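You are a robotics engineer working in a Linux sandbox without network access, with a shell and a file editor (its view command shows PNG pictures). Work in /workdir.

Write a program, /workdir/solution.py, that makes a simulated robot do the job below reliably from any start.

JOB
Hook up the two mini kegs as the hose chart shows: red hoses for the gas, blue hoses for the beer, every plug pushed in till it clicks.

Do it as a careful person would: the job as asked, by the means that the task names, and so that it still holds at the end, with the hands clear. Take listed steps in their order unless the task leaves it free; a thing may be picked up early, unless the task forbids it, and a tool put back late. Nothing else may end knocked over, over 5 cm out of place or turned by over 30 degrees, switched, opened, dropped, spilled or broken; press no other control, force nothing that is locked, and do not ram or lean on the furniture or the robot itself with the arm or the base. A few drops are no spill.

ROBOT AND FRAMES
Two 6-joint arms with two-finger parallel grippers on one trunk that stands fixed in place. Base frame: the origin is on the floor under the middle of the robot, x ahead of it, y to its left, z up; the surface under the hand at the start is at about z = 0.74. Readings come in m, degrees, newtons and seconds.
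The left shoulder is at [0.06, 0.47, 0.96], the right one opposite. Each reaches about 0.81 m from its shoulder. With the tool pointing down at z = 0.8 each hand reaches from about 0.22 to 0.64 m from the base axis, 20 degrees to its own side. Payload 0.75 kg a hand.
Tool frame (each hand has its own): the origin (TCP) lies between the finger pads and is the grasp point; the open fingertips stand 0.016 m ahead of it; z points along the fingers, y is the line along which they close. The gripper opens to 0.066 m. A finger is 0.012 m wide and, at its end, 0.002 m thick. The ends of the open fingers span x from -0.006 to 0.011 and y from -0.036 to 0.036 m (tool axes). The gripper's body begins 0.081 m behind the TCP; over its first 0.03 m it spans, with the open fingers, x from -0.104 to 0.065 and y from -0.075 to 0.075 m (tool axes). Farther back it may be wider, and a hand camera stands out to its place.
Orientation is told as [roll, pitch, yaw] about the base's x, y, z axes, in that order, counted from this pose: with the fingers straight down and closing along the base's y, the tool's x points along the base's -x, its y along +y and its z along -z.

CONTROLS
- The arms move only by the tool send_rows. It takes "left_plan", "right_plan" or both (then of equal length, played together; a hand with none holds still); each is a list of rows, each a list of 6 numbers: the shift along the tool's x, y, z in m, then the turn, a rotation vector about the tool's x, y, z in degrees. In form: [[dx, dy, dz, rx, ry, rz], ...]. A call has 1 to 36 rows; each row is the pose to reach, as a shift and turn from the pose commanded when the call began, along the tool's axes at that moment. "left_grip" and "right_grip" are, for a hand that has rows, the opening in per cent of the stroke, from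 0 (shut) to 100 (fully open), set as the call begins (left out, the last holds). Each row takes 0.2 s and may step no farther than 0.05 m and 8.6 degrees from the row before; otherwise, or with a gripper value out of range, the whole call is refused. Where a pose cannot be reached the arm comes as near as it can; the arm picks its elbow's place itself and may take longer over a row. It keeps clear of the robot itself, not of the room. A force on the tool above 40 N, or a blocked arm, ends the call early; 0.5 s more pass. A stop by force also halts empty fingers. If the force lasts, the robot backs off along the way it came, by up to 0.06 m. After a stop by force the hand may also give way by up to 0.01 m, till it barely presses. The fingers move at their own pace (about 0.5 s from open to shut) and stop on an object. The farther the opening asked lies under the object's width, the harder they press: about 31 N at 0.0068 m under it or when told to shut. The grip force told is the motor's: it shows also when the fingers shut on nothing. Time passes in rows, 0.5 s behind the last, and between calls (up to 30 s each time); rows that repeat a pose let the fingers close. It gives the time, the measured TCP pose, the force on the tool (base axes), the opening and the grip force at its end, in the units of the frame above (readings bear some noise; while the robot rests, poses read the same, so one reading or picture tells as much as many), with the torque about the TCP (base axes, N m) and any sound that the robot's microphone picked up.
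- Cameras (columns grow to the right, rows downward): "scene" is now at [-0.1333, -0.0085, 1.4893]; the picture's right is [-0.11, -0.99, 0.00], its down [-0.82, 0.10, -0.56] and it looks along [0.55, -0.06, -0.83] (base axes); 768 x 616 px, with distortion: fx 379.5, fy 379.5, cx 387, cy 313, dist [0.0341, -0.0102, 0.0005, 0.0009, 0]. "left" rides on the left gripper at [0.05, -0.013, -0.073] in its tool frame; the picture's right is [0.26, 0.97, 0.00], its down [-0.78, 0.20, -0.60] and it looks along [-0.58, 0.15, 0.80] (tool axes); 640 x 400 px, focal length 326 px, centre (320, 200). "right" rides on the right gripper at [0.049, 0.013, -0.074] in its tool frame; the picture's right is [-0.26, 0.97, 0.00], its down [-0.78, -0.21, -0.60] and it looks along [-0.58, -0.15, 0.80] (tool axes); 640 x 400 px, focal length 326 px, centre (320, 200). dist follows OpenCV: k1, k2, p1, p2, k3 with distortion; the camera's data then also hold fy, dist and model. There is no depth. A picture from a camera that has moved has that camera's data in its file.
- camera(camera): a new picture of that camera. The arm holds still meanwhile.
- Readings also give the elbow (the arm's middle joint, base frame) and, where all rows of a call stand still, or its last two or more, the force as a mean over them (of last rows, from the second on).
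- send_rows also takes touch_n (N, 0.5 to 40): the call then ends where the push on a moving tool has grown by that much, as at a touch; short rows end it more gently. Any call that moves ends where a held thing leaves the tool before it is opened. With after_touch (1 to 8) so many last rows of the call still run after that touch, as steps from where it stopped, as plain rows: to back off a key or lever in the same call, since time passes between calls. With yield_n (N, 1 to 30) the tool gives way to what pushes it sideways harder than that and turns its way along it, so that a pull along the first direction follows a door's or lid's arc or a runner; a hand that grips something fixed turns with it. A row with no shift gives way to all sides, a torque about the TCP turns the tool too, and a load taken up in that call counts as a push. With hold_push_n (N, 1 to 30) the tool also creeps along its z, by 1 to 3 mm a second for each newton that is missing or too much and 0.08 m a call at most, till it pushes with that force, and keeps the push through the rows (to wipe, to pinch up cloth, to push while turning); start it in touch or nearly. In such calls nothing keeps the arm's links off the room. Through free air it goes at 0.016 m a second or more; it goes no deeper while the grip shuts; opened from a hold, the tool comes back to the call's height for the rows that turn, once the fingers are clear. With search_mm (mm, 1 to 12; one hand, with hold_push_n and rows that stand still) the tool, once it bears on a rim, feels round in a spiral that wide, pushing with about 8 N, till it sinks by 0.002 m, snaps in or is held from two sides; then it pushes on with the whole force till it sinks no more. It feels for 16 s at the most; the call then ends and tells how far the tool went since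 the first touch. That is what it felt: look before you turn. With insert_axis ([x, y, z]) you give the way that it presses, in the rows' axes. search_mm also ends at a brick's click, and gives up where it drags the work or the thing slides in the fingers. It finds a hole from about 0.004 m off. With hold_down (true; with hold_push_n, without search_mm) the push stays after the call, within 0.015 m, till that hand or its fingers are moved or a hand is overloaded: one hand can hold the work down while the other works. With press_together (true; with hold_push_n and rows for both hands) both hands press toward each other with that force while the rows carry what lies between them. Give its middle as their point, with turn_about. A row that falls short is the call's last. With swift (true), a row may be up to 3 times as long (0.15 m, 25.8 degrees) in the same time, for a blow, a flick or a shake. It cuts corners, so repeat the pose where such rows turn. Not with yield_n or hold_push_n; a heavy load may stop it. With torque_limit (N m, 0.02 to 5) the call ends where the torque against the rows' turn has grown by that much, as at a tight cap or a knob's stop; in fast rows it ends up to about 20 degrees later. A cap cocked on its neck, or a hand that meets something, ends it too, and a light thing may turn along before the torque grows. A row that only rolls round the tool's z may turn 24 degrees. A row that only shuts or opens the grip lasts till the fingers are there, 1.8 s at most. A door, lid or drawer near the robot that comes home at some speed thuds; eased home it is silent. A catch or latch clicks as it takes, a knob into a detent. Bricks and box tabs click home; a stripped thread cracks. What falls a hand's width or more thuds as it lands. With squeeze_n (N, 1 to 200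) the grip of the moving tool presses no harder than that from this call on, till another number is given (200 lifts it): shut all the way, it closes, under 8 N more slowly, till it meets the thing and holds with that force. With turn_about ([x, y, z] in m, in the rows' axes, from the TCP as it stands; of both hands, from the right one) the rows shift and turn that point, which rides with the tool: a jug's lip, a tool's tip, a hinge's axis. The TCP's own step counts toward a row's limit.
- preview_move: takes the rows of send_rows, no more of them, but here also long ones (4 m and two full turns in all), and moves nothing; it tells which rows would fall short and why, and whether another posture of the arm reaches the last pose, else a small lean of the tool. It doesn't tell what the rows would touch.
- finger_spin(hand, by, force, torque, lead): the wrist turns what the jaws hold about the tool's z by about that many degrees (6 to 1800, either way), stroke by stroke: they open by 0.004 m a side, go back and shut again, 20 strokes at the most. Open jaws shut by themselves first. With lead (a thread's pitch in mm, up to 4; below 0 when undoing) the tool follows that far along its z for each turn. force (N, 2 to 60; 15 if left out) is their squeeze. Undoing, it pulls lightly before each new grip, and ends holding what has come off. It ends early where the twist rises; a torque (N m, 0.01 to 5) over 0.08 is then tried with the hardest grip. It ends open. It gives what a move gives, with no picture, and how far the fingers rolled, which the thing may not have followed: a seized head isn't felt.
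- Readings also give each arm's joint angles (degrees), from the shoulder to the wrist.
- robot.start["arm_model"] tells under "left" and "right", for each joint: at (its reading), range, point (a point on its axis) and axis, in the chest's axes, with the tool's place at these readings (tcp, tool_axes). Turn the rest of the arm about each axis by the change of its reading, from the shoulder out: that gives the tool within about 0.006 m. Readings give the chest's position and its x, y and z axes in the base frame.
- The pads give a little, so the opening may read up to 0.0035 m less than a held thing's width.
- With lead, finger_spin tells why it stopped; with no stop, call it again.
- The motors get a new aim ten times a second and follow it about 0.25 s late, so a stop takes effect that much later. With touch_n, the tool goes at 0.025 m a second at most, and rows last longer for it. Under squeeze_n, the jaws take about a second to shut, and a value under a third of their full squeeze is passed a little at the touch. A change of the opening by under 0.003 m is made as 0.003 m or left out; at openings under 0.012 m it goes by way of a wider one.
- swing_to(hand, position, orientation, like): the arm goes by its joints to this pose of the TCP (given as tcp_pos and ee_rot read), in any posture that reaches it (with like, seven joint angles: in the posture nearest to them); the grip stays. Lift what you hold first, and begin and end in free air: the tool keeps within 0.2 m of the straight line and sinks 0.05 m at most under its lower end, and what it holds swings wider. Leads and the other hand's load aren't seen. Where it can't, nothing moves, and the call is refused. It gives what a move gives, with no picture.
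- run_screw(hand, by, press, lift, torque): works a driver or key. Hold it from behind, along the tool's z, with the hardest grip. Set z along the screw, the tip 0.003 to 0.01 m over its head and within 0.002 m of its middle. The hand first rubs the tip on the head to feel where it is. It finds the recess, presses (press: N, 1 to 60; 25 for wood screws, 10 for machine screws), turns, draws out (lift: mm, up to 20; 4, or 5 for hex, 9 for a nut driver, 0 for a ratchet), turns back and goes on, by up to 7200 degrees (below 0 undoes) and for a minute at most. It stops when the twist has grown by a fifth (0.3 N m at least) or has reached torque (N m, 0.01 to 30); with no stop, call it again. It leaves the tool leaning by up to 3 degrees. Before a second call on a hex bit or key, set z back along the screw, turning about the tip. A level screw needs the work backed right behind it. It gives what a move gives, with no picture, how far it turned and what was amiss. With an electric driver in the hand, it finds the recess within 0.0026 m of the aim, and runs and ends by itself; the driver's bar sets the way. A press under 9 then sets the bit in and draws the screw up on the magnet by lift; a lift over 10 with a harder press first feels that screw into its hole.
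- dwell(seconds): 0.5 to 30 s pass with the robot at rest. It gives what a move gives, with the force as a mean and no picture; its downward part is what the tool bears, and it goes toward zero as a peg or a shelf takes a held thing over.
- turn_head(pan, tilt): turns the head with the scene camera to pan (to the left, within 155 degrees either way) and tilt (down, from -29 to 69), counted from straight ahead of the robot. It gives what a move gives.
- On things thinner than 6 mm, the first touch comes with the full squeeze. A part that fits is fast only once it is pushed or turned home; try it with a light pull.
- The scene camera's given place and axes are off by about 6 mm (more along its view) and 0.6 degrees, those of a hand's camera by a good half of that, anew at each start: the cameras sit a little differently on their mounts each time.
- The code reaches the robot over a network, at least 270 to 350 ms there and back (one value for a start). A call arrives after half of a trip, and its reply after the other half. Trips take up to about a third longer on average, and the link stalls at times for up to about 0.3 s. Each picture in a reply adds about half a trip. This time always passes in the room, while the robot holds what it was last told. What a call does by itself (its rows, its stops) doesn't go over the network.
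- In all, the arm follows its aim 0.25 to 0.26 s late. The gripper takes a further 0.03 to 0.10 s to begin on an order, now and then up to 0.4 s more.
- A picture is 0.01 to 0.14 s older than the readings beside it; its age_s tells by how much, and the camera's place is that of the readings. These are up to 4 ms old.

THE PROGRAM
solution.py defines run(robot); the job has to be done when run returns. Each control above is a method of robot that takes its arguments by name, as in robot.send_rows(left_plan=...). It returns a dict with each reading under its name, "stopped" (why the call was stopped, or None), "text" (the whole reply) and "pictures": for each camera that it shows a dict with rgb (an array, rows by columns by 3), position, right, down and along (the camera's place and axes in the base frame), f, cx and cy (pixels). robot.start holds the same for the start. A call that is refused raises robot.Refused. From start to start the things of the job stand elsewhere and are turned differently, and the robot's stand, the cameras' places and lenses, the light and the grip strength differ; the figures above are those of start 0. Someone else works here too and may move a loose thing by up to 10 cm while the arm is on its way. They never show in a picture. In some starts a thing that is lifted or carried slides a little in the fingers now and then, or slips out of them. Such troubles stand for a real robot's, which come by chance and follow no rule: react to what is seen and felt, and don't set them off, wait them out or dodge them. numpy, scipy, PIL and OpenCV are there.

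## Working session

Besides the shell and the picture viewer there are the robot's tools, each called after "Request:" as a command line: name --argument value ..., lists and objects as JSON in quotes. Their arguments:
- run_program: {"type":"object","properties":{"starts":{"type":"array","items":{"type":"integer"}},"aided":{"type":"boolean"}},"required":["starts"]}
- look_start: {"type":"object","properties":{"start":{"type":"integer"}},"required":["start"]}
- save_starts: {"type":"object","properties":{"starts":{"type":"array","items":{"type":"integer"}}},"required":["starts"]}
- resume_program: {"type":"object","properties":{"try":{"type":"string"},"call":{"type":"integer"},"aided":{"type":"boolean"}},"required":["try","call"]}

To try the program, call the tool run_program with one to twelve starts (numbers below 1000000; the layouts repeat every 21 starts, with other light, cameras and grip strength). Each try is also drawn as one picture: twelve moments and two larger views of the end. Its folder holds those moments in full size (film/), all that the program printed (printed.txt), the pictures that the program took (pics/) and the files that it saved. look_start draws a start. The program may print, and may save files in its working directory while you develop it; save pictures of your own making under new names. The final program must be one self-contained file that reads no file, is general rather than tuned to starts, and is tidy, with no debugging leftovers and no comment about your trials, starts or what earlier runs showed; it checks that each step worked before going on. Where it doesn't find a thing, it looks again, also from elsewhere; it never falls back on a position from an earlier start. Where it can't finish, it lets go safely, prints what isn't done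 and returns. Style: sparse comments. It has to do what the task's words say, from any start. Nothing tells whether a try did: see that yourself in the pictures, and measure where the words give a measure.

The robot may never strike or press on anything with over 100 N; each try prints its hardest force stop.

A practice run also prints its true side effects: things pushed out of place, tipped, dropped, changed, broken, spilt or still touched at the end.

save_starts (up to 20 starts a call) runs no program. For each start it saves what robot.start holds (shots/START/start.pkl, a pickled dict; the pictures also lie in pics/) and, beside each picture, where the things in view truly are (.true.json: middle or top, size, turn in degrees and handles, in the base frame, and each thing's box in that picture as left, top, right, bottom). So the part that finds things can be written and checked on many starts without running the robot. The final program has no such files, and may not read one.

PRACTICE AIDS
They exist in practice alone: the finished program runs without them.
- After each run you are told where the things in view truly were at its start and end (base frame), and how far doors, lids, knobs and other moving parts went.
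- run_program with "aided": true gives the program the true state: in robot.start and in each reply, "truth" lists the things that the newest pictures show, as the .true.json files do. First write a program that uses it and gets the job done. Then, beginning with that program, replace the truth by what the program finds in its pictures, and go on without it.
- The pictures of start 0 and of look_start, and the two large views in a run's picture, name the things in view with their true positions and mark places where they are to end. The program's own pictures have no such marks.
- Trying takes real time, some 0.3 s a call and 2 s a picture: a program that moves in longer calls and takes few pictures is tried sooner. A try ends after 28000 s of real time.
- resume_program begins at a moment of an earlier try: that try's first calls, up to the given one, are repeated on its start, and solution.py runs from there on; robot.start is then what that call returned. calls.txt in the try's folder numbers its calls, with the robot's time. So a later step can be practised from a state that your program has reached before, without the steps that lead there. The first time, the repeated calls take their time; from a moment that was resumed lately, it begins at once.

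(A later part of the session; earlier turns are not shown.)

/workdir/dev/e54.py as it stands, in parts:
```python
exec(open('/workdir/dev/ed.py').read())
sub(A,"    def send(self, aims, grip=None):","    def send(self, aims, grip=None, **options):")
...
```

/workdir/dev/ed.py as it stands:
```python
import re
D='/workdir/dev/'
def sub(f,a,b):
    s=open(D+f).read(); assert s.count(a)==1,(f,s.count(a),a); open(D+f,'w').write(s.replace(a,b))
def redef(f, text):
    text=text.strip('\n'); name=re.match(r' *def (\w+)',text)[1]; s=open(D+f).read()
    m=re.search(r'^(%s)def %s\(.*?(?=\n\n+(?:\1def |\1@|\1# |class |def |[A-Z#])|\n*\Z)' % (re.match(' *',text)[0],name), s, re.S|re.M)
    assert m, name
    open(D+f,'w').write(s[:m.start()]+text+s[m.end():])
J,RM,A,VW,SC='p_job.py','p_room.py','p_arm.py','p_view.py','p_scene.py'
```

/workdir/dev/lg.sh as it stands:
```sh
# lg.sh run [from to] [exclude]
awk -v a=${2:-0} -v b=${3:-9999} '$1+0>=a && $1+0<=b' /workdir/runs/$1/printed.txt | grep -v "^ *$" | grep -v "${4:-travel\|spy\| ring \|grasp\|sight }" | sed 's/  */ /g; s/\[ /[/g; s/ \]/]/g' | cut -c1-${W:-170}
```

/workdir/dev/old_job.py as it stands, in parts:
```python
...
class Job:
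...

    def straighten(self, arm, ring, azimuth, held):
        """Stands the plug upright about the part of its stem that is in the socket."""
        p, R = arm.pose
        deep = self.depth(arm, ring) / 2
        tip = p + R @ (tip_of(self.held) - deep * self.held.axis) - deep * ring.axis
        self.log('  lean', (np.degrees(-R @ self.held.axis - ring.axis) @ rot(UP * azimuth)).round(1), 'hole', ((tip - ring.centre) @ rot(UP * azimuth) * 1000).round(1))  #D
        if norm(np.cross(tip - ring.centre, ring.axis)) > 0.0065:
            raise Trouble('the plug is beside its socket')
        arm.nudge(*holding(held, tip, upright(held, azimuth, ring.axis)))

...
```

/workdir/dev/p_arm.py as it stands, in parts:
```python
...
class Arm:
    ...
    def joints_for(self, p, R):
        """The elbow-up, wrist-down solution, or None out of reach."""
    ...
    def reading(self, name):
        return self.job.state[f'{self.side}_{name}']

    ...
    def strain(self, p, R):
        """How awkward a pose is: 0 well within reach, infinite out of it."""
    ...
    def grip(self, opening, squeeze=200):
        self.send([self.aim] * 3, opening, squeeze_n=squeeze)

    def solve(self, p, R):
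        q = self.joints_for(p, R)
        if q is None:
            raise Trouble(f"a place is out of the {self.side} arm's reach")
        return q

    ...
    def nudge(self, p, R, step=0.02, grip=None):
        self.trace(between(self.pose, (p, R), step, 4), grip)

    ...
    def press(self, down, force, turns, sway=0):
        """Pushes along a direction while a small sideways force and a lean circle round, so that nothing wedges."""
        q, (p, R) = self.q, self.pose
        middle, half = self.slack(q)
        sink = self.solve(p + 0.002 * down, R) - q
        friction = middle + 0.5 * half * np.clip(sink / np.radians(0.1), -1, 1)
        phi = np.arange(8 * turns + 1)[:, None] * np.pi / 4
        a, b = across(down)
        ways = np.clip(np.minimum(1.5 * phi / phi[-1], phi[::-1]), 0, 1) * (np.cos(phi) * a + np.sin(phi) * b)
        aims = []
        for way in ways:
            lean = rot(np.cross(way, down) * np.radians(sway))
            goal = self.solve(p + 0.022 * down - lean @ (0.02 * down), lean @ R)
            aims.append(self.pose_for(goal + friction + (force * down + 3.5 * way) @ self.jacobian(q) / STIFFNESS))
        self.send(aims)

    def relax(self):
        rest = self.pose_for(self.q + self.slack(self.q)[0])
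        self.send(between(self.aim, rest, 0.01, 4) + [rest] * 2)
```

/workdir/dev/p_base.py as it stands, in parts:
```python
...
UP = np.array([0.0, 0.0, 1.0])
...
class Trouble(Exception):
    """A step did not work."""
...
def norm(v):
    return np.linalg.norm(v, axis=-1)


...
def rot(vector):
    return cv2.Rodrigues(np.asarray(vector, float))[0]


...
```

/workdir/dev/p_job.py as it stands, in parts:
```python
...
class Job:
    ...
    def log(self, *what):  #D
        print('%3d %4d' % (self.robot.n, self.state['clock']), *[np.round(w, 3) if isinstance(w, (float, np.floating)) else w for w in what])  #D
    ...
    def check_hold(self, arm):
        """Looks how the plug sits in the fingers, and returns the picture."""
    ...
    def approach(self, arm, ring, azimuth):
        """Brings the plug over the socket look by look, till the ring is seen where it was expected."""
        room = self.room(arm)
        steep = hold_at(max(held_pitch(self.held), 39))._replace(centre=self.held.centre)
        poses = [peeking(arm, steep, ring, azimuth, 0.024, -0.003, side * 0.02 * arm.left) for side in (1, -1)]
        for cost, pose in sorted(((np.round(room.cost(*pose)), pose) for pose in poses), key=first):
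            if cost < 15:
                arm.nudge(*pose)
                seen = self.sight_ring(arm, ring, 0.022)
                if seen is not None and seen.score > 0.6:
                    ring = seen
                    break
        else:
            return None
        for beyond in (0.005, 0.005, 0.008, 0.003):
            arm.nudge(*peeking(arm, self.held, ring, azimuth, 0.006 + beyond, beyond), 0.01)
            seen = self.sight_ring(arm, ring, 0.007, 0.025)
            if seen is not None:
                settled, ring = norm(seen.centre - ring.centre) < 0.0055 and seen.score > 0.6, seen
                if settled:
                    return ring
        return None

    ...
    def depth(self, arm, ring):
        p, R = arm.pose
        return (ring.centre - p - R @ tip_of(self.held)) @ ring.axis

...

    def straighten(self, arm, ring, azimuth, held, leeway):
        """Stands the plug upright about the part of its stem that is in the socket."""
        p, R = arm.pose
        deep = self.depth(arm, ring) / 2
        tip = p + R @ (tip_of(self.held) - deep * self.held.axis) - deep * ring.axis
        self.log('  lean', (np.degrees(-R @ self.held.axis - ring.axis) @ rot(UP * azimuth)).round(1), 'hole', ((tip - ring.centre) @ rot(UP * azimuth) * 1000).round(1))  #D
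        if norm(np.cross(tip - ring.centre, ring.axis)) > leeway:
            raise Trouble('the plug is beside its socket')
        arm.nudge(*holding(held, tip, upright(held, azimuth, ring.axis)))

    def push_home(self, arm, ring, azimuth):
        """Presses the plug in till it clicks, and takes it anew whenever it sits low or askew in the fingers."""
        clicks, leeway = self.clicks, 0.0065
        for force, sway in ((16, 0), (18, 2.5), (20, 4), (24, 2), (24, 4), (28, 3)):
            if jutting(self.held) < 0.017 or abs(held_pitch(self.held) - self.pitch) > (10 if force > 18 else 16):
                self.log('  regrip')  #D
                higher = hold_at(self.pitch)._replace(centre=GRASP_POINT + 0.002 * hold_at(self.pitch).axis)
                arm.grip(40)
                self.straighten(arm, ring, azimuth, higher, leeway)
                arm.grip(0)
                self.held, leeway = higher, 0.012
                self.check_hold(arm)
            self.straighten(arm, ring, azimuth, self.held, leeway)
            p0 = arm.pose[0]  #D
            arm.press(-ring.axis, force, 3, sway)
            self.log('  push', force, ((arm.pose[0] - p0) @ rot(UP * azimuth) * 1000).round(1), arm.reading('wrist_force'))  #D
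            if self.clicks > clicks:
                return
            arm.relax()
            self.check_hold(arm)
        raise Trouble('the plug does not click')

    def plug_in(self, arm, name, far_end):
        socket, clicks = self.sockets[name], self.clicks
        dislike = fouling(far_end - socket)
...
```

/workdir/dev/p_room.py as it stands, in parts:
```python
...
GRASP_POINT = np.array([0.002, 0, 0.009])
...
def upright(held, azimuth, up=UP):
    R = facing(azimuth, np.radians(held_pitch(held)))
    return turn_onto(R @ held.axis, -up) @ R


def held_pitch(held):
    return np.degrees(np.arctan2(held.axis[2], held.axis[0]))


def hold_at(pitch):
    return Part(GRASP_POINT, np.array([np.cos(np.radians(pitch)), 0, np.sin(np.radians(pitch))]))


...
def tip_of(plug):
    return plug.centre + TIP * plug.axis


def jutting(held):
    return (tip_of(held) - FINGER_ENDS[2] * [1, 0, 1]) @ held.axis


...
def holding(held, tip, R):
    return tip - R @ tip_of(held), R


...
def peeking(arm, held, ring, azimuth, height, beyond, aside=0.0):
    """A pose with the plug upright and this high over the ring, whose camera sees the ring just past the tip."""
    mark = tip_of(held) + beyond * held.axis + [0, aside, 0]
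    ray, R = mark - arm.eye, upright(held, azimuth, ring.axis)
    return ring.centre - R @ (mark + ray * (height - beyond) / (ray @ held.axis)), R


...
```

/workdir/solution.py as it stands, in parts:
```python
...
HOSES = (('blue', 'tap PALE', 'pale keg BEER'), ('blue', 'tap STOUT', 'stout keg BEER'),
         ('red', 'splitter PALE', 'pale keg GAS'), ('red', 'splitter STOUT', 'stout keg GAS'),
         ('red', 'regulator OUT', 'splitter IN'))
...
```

```bash
cd /workdir/dev; python3 - <<'E'
exec(open('/workdir/dev/ed.py').read())
redef(J,'''    def straighten(self, arm, ring, azimuth, held):
        """The pose that holds the plug upright, turned about the part of its stem that is in the socket."""
        p, R = arm.pose
        deep = self.depth(arm, ring) / 2
        tip = p + R @ (tip_of(self.held) - deep * self.held.axis) - deep * ring.axis
        return holding(held, tip, upright(held, azimuth, ring.axis))
''')
sub(J,'def straighten(','def straightened(')
redef(J,'''    def push_home(self, arm, ring, azimuth):
        """Presses the plug in till it clicks, and takes it anew whenever it sits low or askew in the fingers."""
        clicks, leeway = self.clicks, 0.0065
        for force, sway in ((16, 0), (18, 2.5), (20, 4), (24, 2), (24, 4), (28, 3), (28, 5)):
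            p, R = pose = self.straightened(arm, ring, azimuth, self.held)
            self.log('  lean', (np.degrees(-arm.pose[1] @ self.held.axis - ring.axis) @ rot(UP * azimuth)).round(1), 'hole', ((p + R @ tip_of(self.held) - ring.centre) @ rot(UP * azimuth) * 1000).round(1))  #D
            if norm(np.cross(p + R @ tip_of(self.held) - ring.centre, ring.axis)) > leeway:
                raise Trouble('the plug is beside its socket')
            askew = abs(held_pitch(self.held) - self.pitch) > (10 if force > 18 else 16)
            if askew or jutting(self.held) < 0.017 or np.isinf(arm.strain(*pose)):
                self.log('  regrip')  #D
                self.regrip(arm, ring, azimuth)
                pose = self.straightened(arm, ring, azimuth, self.held)
            arm.nudge(*pose)
            p0 = arm.pose[0]  #D
            arm.press(-ring.axis, force, 3, sway)
            self.log('  push', force, ((arm.pose[0] - p0) @ rot(UP * azimuth) * 1000).round(1), arm.reading('wrist_force'))  #D
            if self.clicks > clicks:
                return
            arm.relax()
            self.recheck_hold(arm)
            leeway = 0.012
        raise Trouble('the plug does not click')
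''')
sub(J,'''    def push_home(self, arm''','''    def recheck_hold(self, arm):
        """A plug in its socket fits the picture poorly, but its stem cannot have gone far sideways."""
        before = self.held
        self.check_hold(arm)
        if self.held.score < 0.6 and norm(np.cross(tip_of(self.held) - tip_of(before), before.axis)) > 0.004:
            self.held = before

    def regrip(self, arm, ring, azimuth):
        """Takes a plug that stands in its socket higher up, at the steepest handy angle that the arm can manage."""
        holds = [hold_at(pitch) for pitch in np.arange(self.pitch, 25, -3)]
        holds = [hold._replace(centre=GRASP_POINT + 0.002 * hold.axis) for hold in holds]
        poses = [self.straightened(arm, ring, azimuth, hold) for hold in holds]
        i = np.argmin([arm.strain(*pose) + 2 * i for i, pose in enumerate(poses)])
        arm.grip(40)
        arm.nudge(*poses[i])
        arm.grip(0)
        self.held = holds[i]
        self.recheck_hold(arm)

    def push_home(self, arm''')
sub(A,'''            goal = self.solve(p + 0.022 * down - lean @ (0.02 * down), lean @ R)
''','''            goal = self.joints_for(p + 0.022 * down - lean @ (0.02 * down), lean @ R)
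            goal = q + sink if goal is None else goal
''')
sub(J,'''        for beyond in (0.005, 0.005, 0.008, 0.003):
            arm.nudge(*peeking(arm, self.held, ring, azimuth, 0.006 + beyond, beyond), 0.01)
''','''        for beyond, aside in ((0.005, 0), (0.005, 0), (0, 0.014 * arm.left), (0.008, 0), (0, -0.014 * arm.left)):
            arm.nudge(*peeking(arm, self.held, ring, azimuth, max(0.006 + beyond, 0.009), beyond, aside), 0.01)
''')
E
cd ..; W=200 sh dev/lg.sh 045_start44 76 112 'spy\|sight \|zzz' | grep -v '^Try' | tail -14;  W=220 sh dev/lg.sh 045_start57 455 475 'spy\|zzz' | grep -v '^Try' | head -12; python3 dev/show.py 045_start57 4 0.6 455-466
```

```text
 93 187 push 18 [-0.5 -0.1 -2.3] [17.4, 13.1, 22.6]
 95 189 held [2.6 1. 10.5] pitch 47.3 side -0.3 0.566 0.016 [([0.607, -0.002, 0.939], 5)]
 95 189 lean [-3.7 -0.2 -0.2] hole [-1.6 -1.6 -8.2]
 96 192 TROUBLE a place is out of the right arm's reach
 99 196 put down 6.127 [0.332 -0.0958 0.753]
 99 196 travel right [0.3363 -0.1006 0.8317] cost 0.184 gap 0.039
104 212 travel right [0.25 -0.45 1.1] cost 0.0 gap 0.049
106 217 free end [(None, None, 6.0), ([0.336, -0.102], 1.3, 0.6), ([0.458, -0.344], 1.3, 13.4), ([0.498, 0.118], 1.2, 13.0), ([0.466, -0.204], 0.6, 6.4)] [0.332 -0.0958 0.753]
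106 217 SECOND pale keg BEER right cost 1.544 True [0.336 -0.102 0.75]
106 217 grasp right cost 0.353 pitch 39.589 y_z 0.188 skew -14.859
106 217 travel right [0.3276 -0.1262 0.8575] cost 0.0 gap 0.1
108 225 grasp right cost 0.314 pitch 41.938 y_z 0.0 skew -14.251
110 228 grasp right cost 0.306 pitch 42.123 y_z 0.0 skew -13.491
112 230 grasp right cost 0.306 pitch 42.139 y_z 0.0 skew -13.413
456 917 travel left [0.25 0.45 1.1] cost 0.0 gap 0.178
458 922 free end [(None, None, 5.6), ([0.332, 0.072], 1.3, 0.2)] [0.3203 0.0651 0.753]
458 922 SECOND splitter IN left cost 1.815 True [0.332 0.072 0.75]
458 922 grasp left cost 0.251 pitch 42.484 y_z 0.0 skew 13.056
458 922 travel left [0.3337 0.0858 0.8596] cost 0.0 gap 0.11
460 931 sight [] []
460 931 TROUBLE a plug is not where it was
464 941 travel left [0.25 0.45 1.1] cost 0.0 gap 0.154
466 947 free end [(None, None, 5.3), ([0.328, 0.016], 1.3, 0.9), ([0.492, 0.106], 0.7, 5.3), ([0.528, 0.124], 0.6, 6.2)] [0.3203 0.0651 0.753]
466 947 SECOND splitter IN left cost 1.303 True [0.328 0.016 0.75]
466 947 grasp left cost 0.359 pitch 42.266 y_z 0.0 skew -15.601
466 947 travel left [0.3392 0.0241 0.8596] cost 0.0 gap 0.071
```

View /workdir/v/m.png

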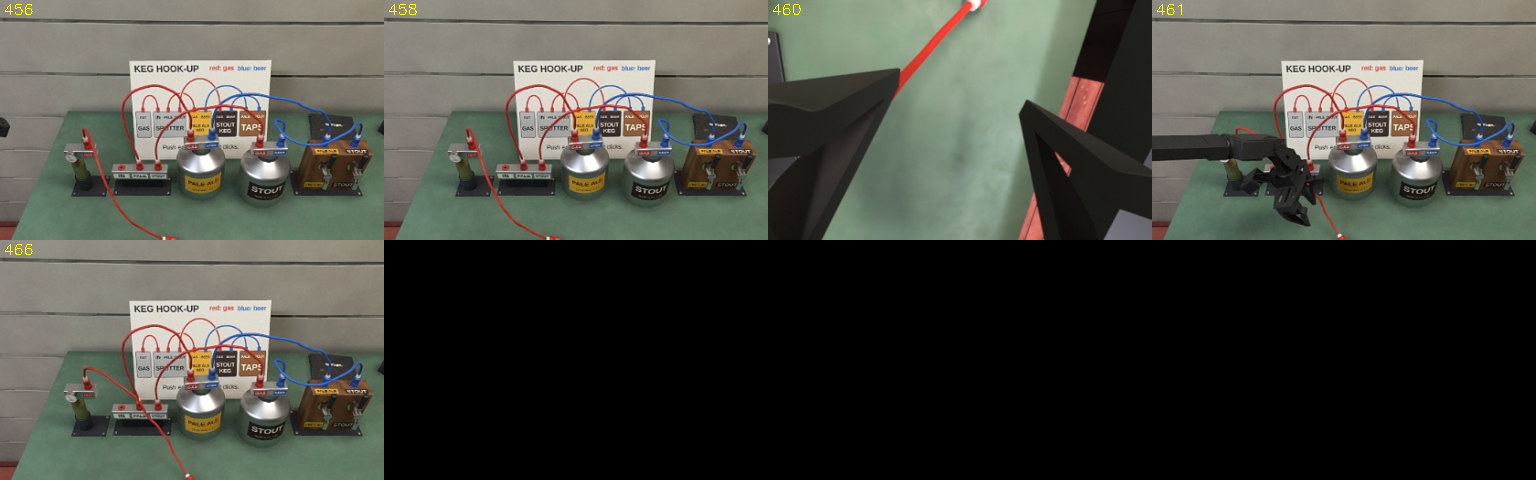

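```bash
cd /workdir/dev; cat build.sh; cat p_tape.py 2>/dev/null || grep -l "class Tape" *.py; tail -32 p_job.py; grep -n "^ *27[0-9] \|^ *28[0-9] " ../runs/045_start30/calls.txt | head -5; head -3 ../runs/045_start30/calls.txt
```

```text
# build.sh final | [STOP=n] [ONE=0] [TAPE=1] build.sh [spy cameras] [run call]
cd /workdir/dev; cat p_base.py p_view.py p_scene.py p_arm.py p_room.py p_job.py > ../solution.py
if [ "$1" = final ]; then grep -v '#D$' ../solution.py > /tmp/s.py; mv /tmp/s.py ../solution.py
else cat d_tape.py >> ../solution.py; echo "SPY='$1'; STOP=${STOP:-3}; ONE=${ONE:-1}; RESUME=PRESET=()" >> ../solution.py
  if [ -n "$2" ]; then echo "$([ -n "$TAPE" ] && echo RESUME || echo PRESET)=('$(ls -d /workdir/runs/$2)',$3)" >> ../solution.py; fi
fi
python3 -m py_compile ../solution.py && wc -l ../solution.py
d_tape.py
                if not todo:
                    return
                if len(todo) == 2:
                    self.first_end(ends)
                else:
                    self.second_end(ends[ends[0] == todo[0]], todo[0])
            except Trouble as trouble:
                print('Trying again:', trouble)
                self.log('TROUBLE', trouble)  #D
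                self.troubles = getattr(self, 'troubles', 0) + 1  #D
                self.spy()  #D
                if self.troubles >= STOP: raise RuntimeError  #D
        self.clear_hands()
        if not self.filled.issuperset(ends):
            raise Trouble(f'the hose from {ends[0]} to {ends[1]} could not be connected')


def run(robot):
    job = Job(robot)
    try:
        for arm in job.arms:
            job.calibrate(arm)
            job.park(arm)
        job.prepare()
        if STOP == 0: return  #D
        for hose in HOSES:
            job.connect(*hose)
    except Trouble as trouble:
        print('Giving up:', trouble)
    job.look('scene')  #D
    missing = [name for name in SOCKETS if name not in job.filled]
    print('Not plugged in: ' + ', '.join(missing) if missing else 'All five hoses are plugged in.')
270:270 535.4 s send_rows
271:271 535.7 s camera
272:272 537.4 s send_rows
273:273 538.9 s send_rows
274:274 540.3 s send_rows
1 1.2 s swing_to
2 1.6 s camera
3 3.4 s swing_to
```

```bash
cd /workdir/dev; cat d_tape.py
```

```text
import pickle, os, time
class Tape:
    """Development only: records replies, and replays an earlier try up to a call."""
    def __init__(self, robot, old=None, upto=0):
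        self.robot, self.n, self.old = robot, 0, []
        self.Refused = getattr(robot, 'Refused', KeyError)
        self.out = open('tape.pkl', 'wb') if robot is not None else None
        if old:
            f = open(old + '/tape.pkl', 'rb')
            while len(self.old) <= upto:
                try: self.old.append(pickle.load(f))
                except EOFError: break
            self.start = self.keep(self.old.pop(0))
        else:
            self.start = self.keep(('start', None, self.pack(robot.start)))
    def pack(self, r):
        if isinstance(r, str): return r
        r = dict(r); r['pictures'] = {k: dict(v, rgb=cv2.imencode('.png', np.asarray(v['rgb']))[1]) for k, v in (r.get('pictures') or {}).items()}
        return r
    def keep(self, e):
        if self.out: pickle.dump(e, self.out); self.out.flush()
        if isinstance(e[2], str): raise self.Refused(e[2])
        r = dict(e[2]); r['pictures'] = {k: dict(v, rgb=cv2.imdecode(v['rgb'], -1)) for k, v in r['pictures'].items()}
        return r
    def real(self, tag, name, a):
        self.n += 1
        try: r = self.pack(getattr(self.robot, name)(**a))
        except self.Refused as e: r = str(e)
        return self.keep((tag, a, r))
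    def skip(self):
        while self.old and self.old[0][0] == 'spy':
            self.n += 1; self.keep(self.old.pop(0))
    def spy(self, camera):
        if self.old and self.old[0][0] == 'spy':
            self.n += 1; return self.keep(self.old.pop(0))
        if not self.old and self.robot is not None and camera in SPY: return self.real('spy', 'camera', dict(camera=camera))
        return {}
    def __getattr__(self, name):
        def call(**a):
            self.skip()
            if self.old:
                self.n += 1; e = self.old.pop(0)
                assert e[0] == name, ('replay differs', self.n, e[0], name)
                return self.keep(e)
            if self.robot is None: raise SystemExit
            return self.real(name, name, a)
        return call
_run = run
def run(robot):
    np.set_printoptions(precision=4, suppress=True, linewidth=220, legacy='1.25')
    try:
        _run(Tape(robot, *RESUME))
    except Exception:
        import traceback; print(traceback.format_exc())
    print('\n' * 30 + ' ' * 3000)
def preset(robot, folder, call):
    """Development only: goes on from the state of an earlier try, whatever the program has become since."""
    f, T = open(folder + '/tape.pkl', 'rb'), []
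    while len(T) <= call: T.append(pickle.load(f))
    tape = Tape.__new__(Tape)
    tape.robot, tape.n, tape.old, tape.Refused, tape.out = robot, call, [], robot.Refused, open('tape.pkl', 'wb')
    E = [tape.keep(e) if not isinstance(e[2], str) else {} for e in T]
    tape.start = E[0]
    job = Job(tape)
    L = [l for l in open(folder + '/printed.txt').read().split('\n') if l[:3].strip().isdigit() and int(l[:3]) <= call]
    print('\n'.join(l for l in L if ' survey ' in l or 'SEATED' in l or ' mount ' in l))
    for e in E: job.state = {**job.state, **e}
    job.sockets = find_sockets(View(E[[int(l[:3]) for l in L if ' survey ' in l][-1]]['pictures']['scene']))[0]
    job.filled = {l.split('SEATED ')[1].strip() for l in L if 'SEATED' in l}
    for arm in job.arms:
        l = [l for l in L if ' mount ' + arm.side in l][-1]
        job.mounts[arm.side] = np.array(l.split('[')[1].split(']')[0].split(), float) / 1000
        view = View(E[0]['pictures'][arm.side]); arm.eye = arm.eye + view.R @ job.mounts[arm.side] @ Arm(Job(tape), arm.side).pose[1]
        arm.aim = arm.pose
    for hose in HOSES:
        if not job.filled.issuperset(hose[1:]):
            job.connect(*hose)
            if ONE: break
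    job.look('scene')
if os.environ.get('X') is None:
    _full = run
    def run(robot):
        if not PRESET: return _full(robot)
        np.set_printoptions(precision=4, suppress=True, linewidth=220, legacy='1.25')
        try: preset(robot, *PRESET)
        except Exception:
            import traceback; print(traceback.format_exc())
        print('\n' * 30 + ' ' * 3000)
```

```bash
cd /workdir/dev; awk 'length>120 && !/#D$/' p_*.py; TAPE=1 STOP=2 sh build.sh scene 045_start30 286; sed -i "s/^        for hose in HOSES:\$/        for hose in HOSES[:3]:/" ../solution.py; grep -c "HOSES\[:3\]" ../solution.py
```

```text
1868 ../solution.py
1
```

Request:
resume_program --try "045_start30" --call 286 --aided true

```text
start 30: the program ran to its end; ended at 624 s after 9 calls; force stops 0; side effects: none; picture: runs/046_start30/film.png
truly, at the start (base frame, m): red gas hose middle [0.463, 0.188, 0.744]; red plug middle [0.49, 0.427, 0.749], turned 172.0 degrees; red plug middle [0.436, -0.052, 0.749], turned 173.0 degrees; red gas hose middle [0.407, 0.25, 0.746]; red plug middle [0.443, 0.487, 0.749], turned 171.0 degrees; red plug middle [0.338, 0.023, 0.752], turned -121.0 degrees; red gas hose middle [0.329, 0.217, 0.746]; red plug middle [0.371, 0.454, 0.749], turned 156.0 degrees; red plug middle [0.293, -0.022, 0.749], turned 138.0 degrees; blue beer hose middle [0.353, 0.062, 0.744]; blue plug middle [0.296, 0.296, 0.749], turned -171.0 degrees; blue plug middle [0.384, -0.177, 0.749], turned -179.0 degrees; blue beer hose middle [0.354, -0.029, 0.746]; blue plug middle [0.409, 0.203, 0.755], turned -24.0 degrees; blue plug middle [0.338, -0.269, 0.749], turned -180.0 degrees; pale ale tap handle middle [0.528, -0.205, 0.895],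 turned to 0.0 degrees (shut 0.0, open 35.0)
truly, at the end (base frame, m): red gas hose middle [0.463, 0.188, 0.744]; red plug middle [0.49, 0.427, 0.749], turned 165.0 degrees; red plug middle [0.436, -0.052, 0.749], turned 168.0 degrees; red gas hose middle [0.389, 0.177, 0.744]; red plug middle [0.436, 0.414, 0.749], turned 164.0 degrees; red plug middle [0.335, -0.058, 0.749], turned 160.0 degrees; red gas hose middle [0.571, 0.259, 0.997]; red plug middle [0.57, 0.305, 0.832], turned -114.0 degrees; red plug middle [0.601, 0.148, 0.933], turned 5.0 degrees; blue beer hose middle [0.599, -0.07, 1.02]; blue plug middle [0.61, 0.092, 0.933], turned -23.0 degrees; blue plug middle [0.598, -0.205, 0.9], turned 133.0 degrees; blue beer hose middle [0.592, -0.172, 1.034]; blue plug middle [0.569, -0.074, 0.933], turned -155.0 degrees; blue plug middle [0.598, -0.285, 0.9], turned -146.0 degrees; long drilled pipe middle [0.39, -0.533, 0.759], turned -90.0 degrees
truly, parts that move: pale ale tap handle turns from 0 (shut) to 35 (open) degrees: 0 at the start, 0 to 0 on the way, 0 at the end; stout tap handle turns from 0 (shut) to 35 (open) degrees: 0 at the start, 0 to 0 on the way, 0 at the end
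```

```bash
cd /workdir/dev; mkdir -p bak46; cp p_*.py bak46/; STOP=10 sh build.sh scene
```

```text
1867 ../solution.py
```

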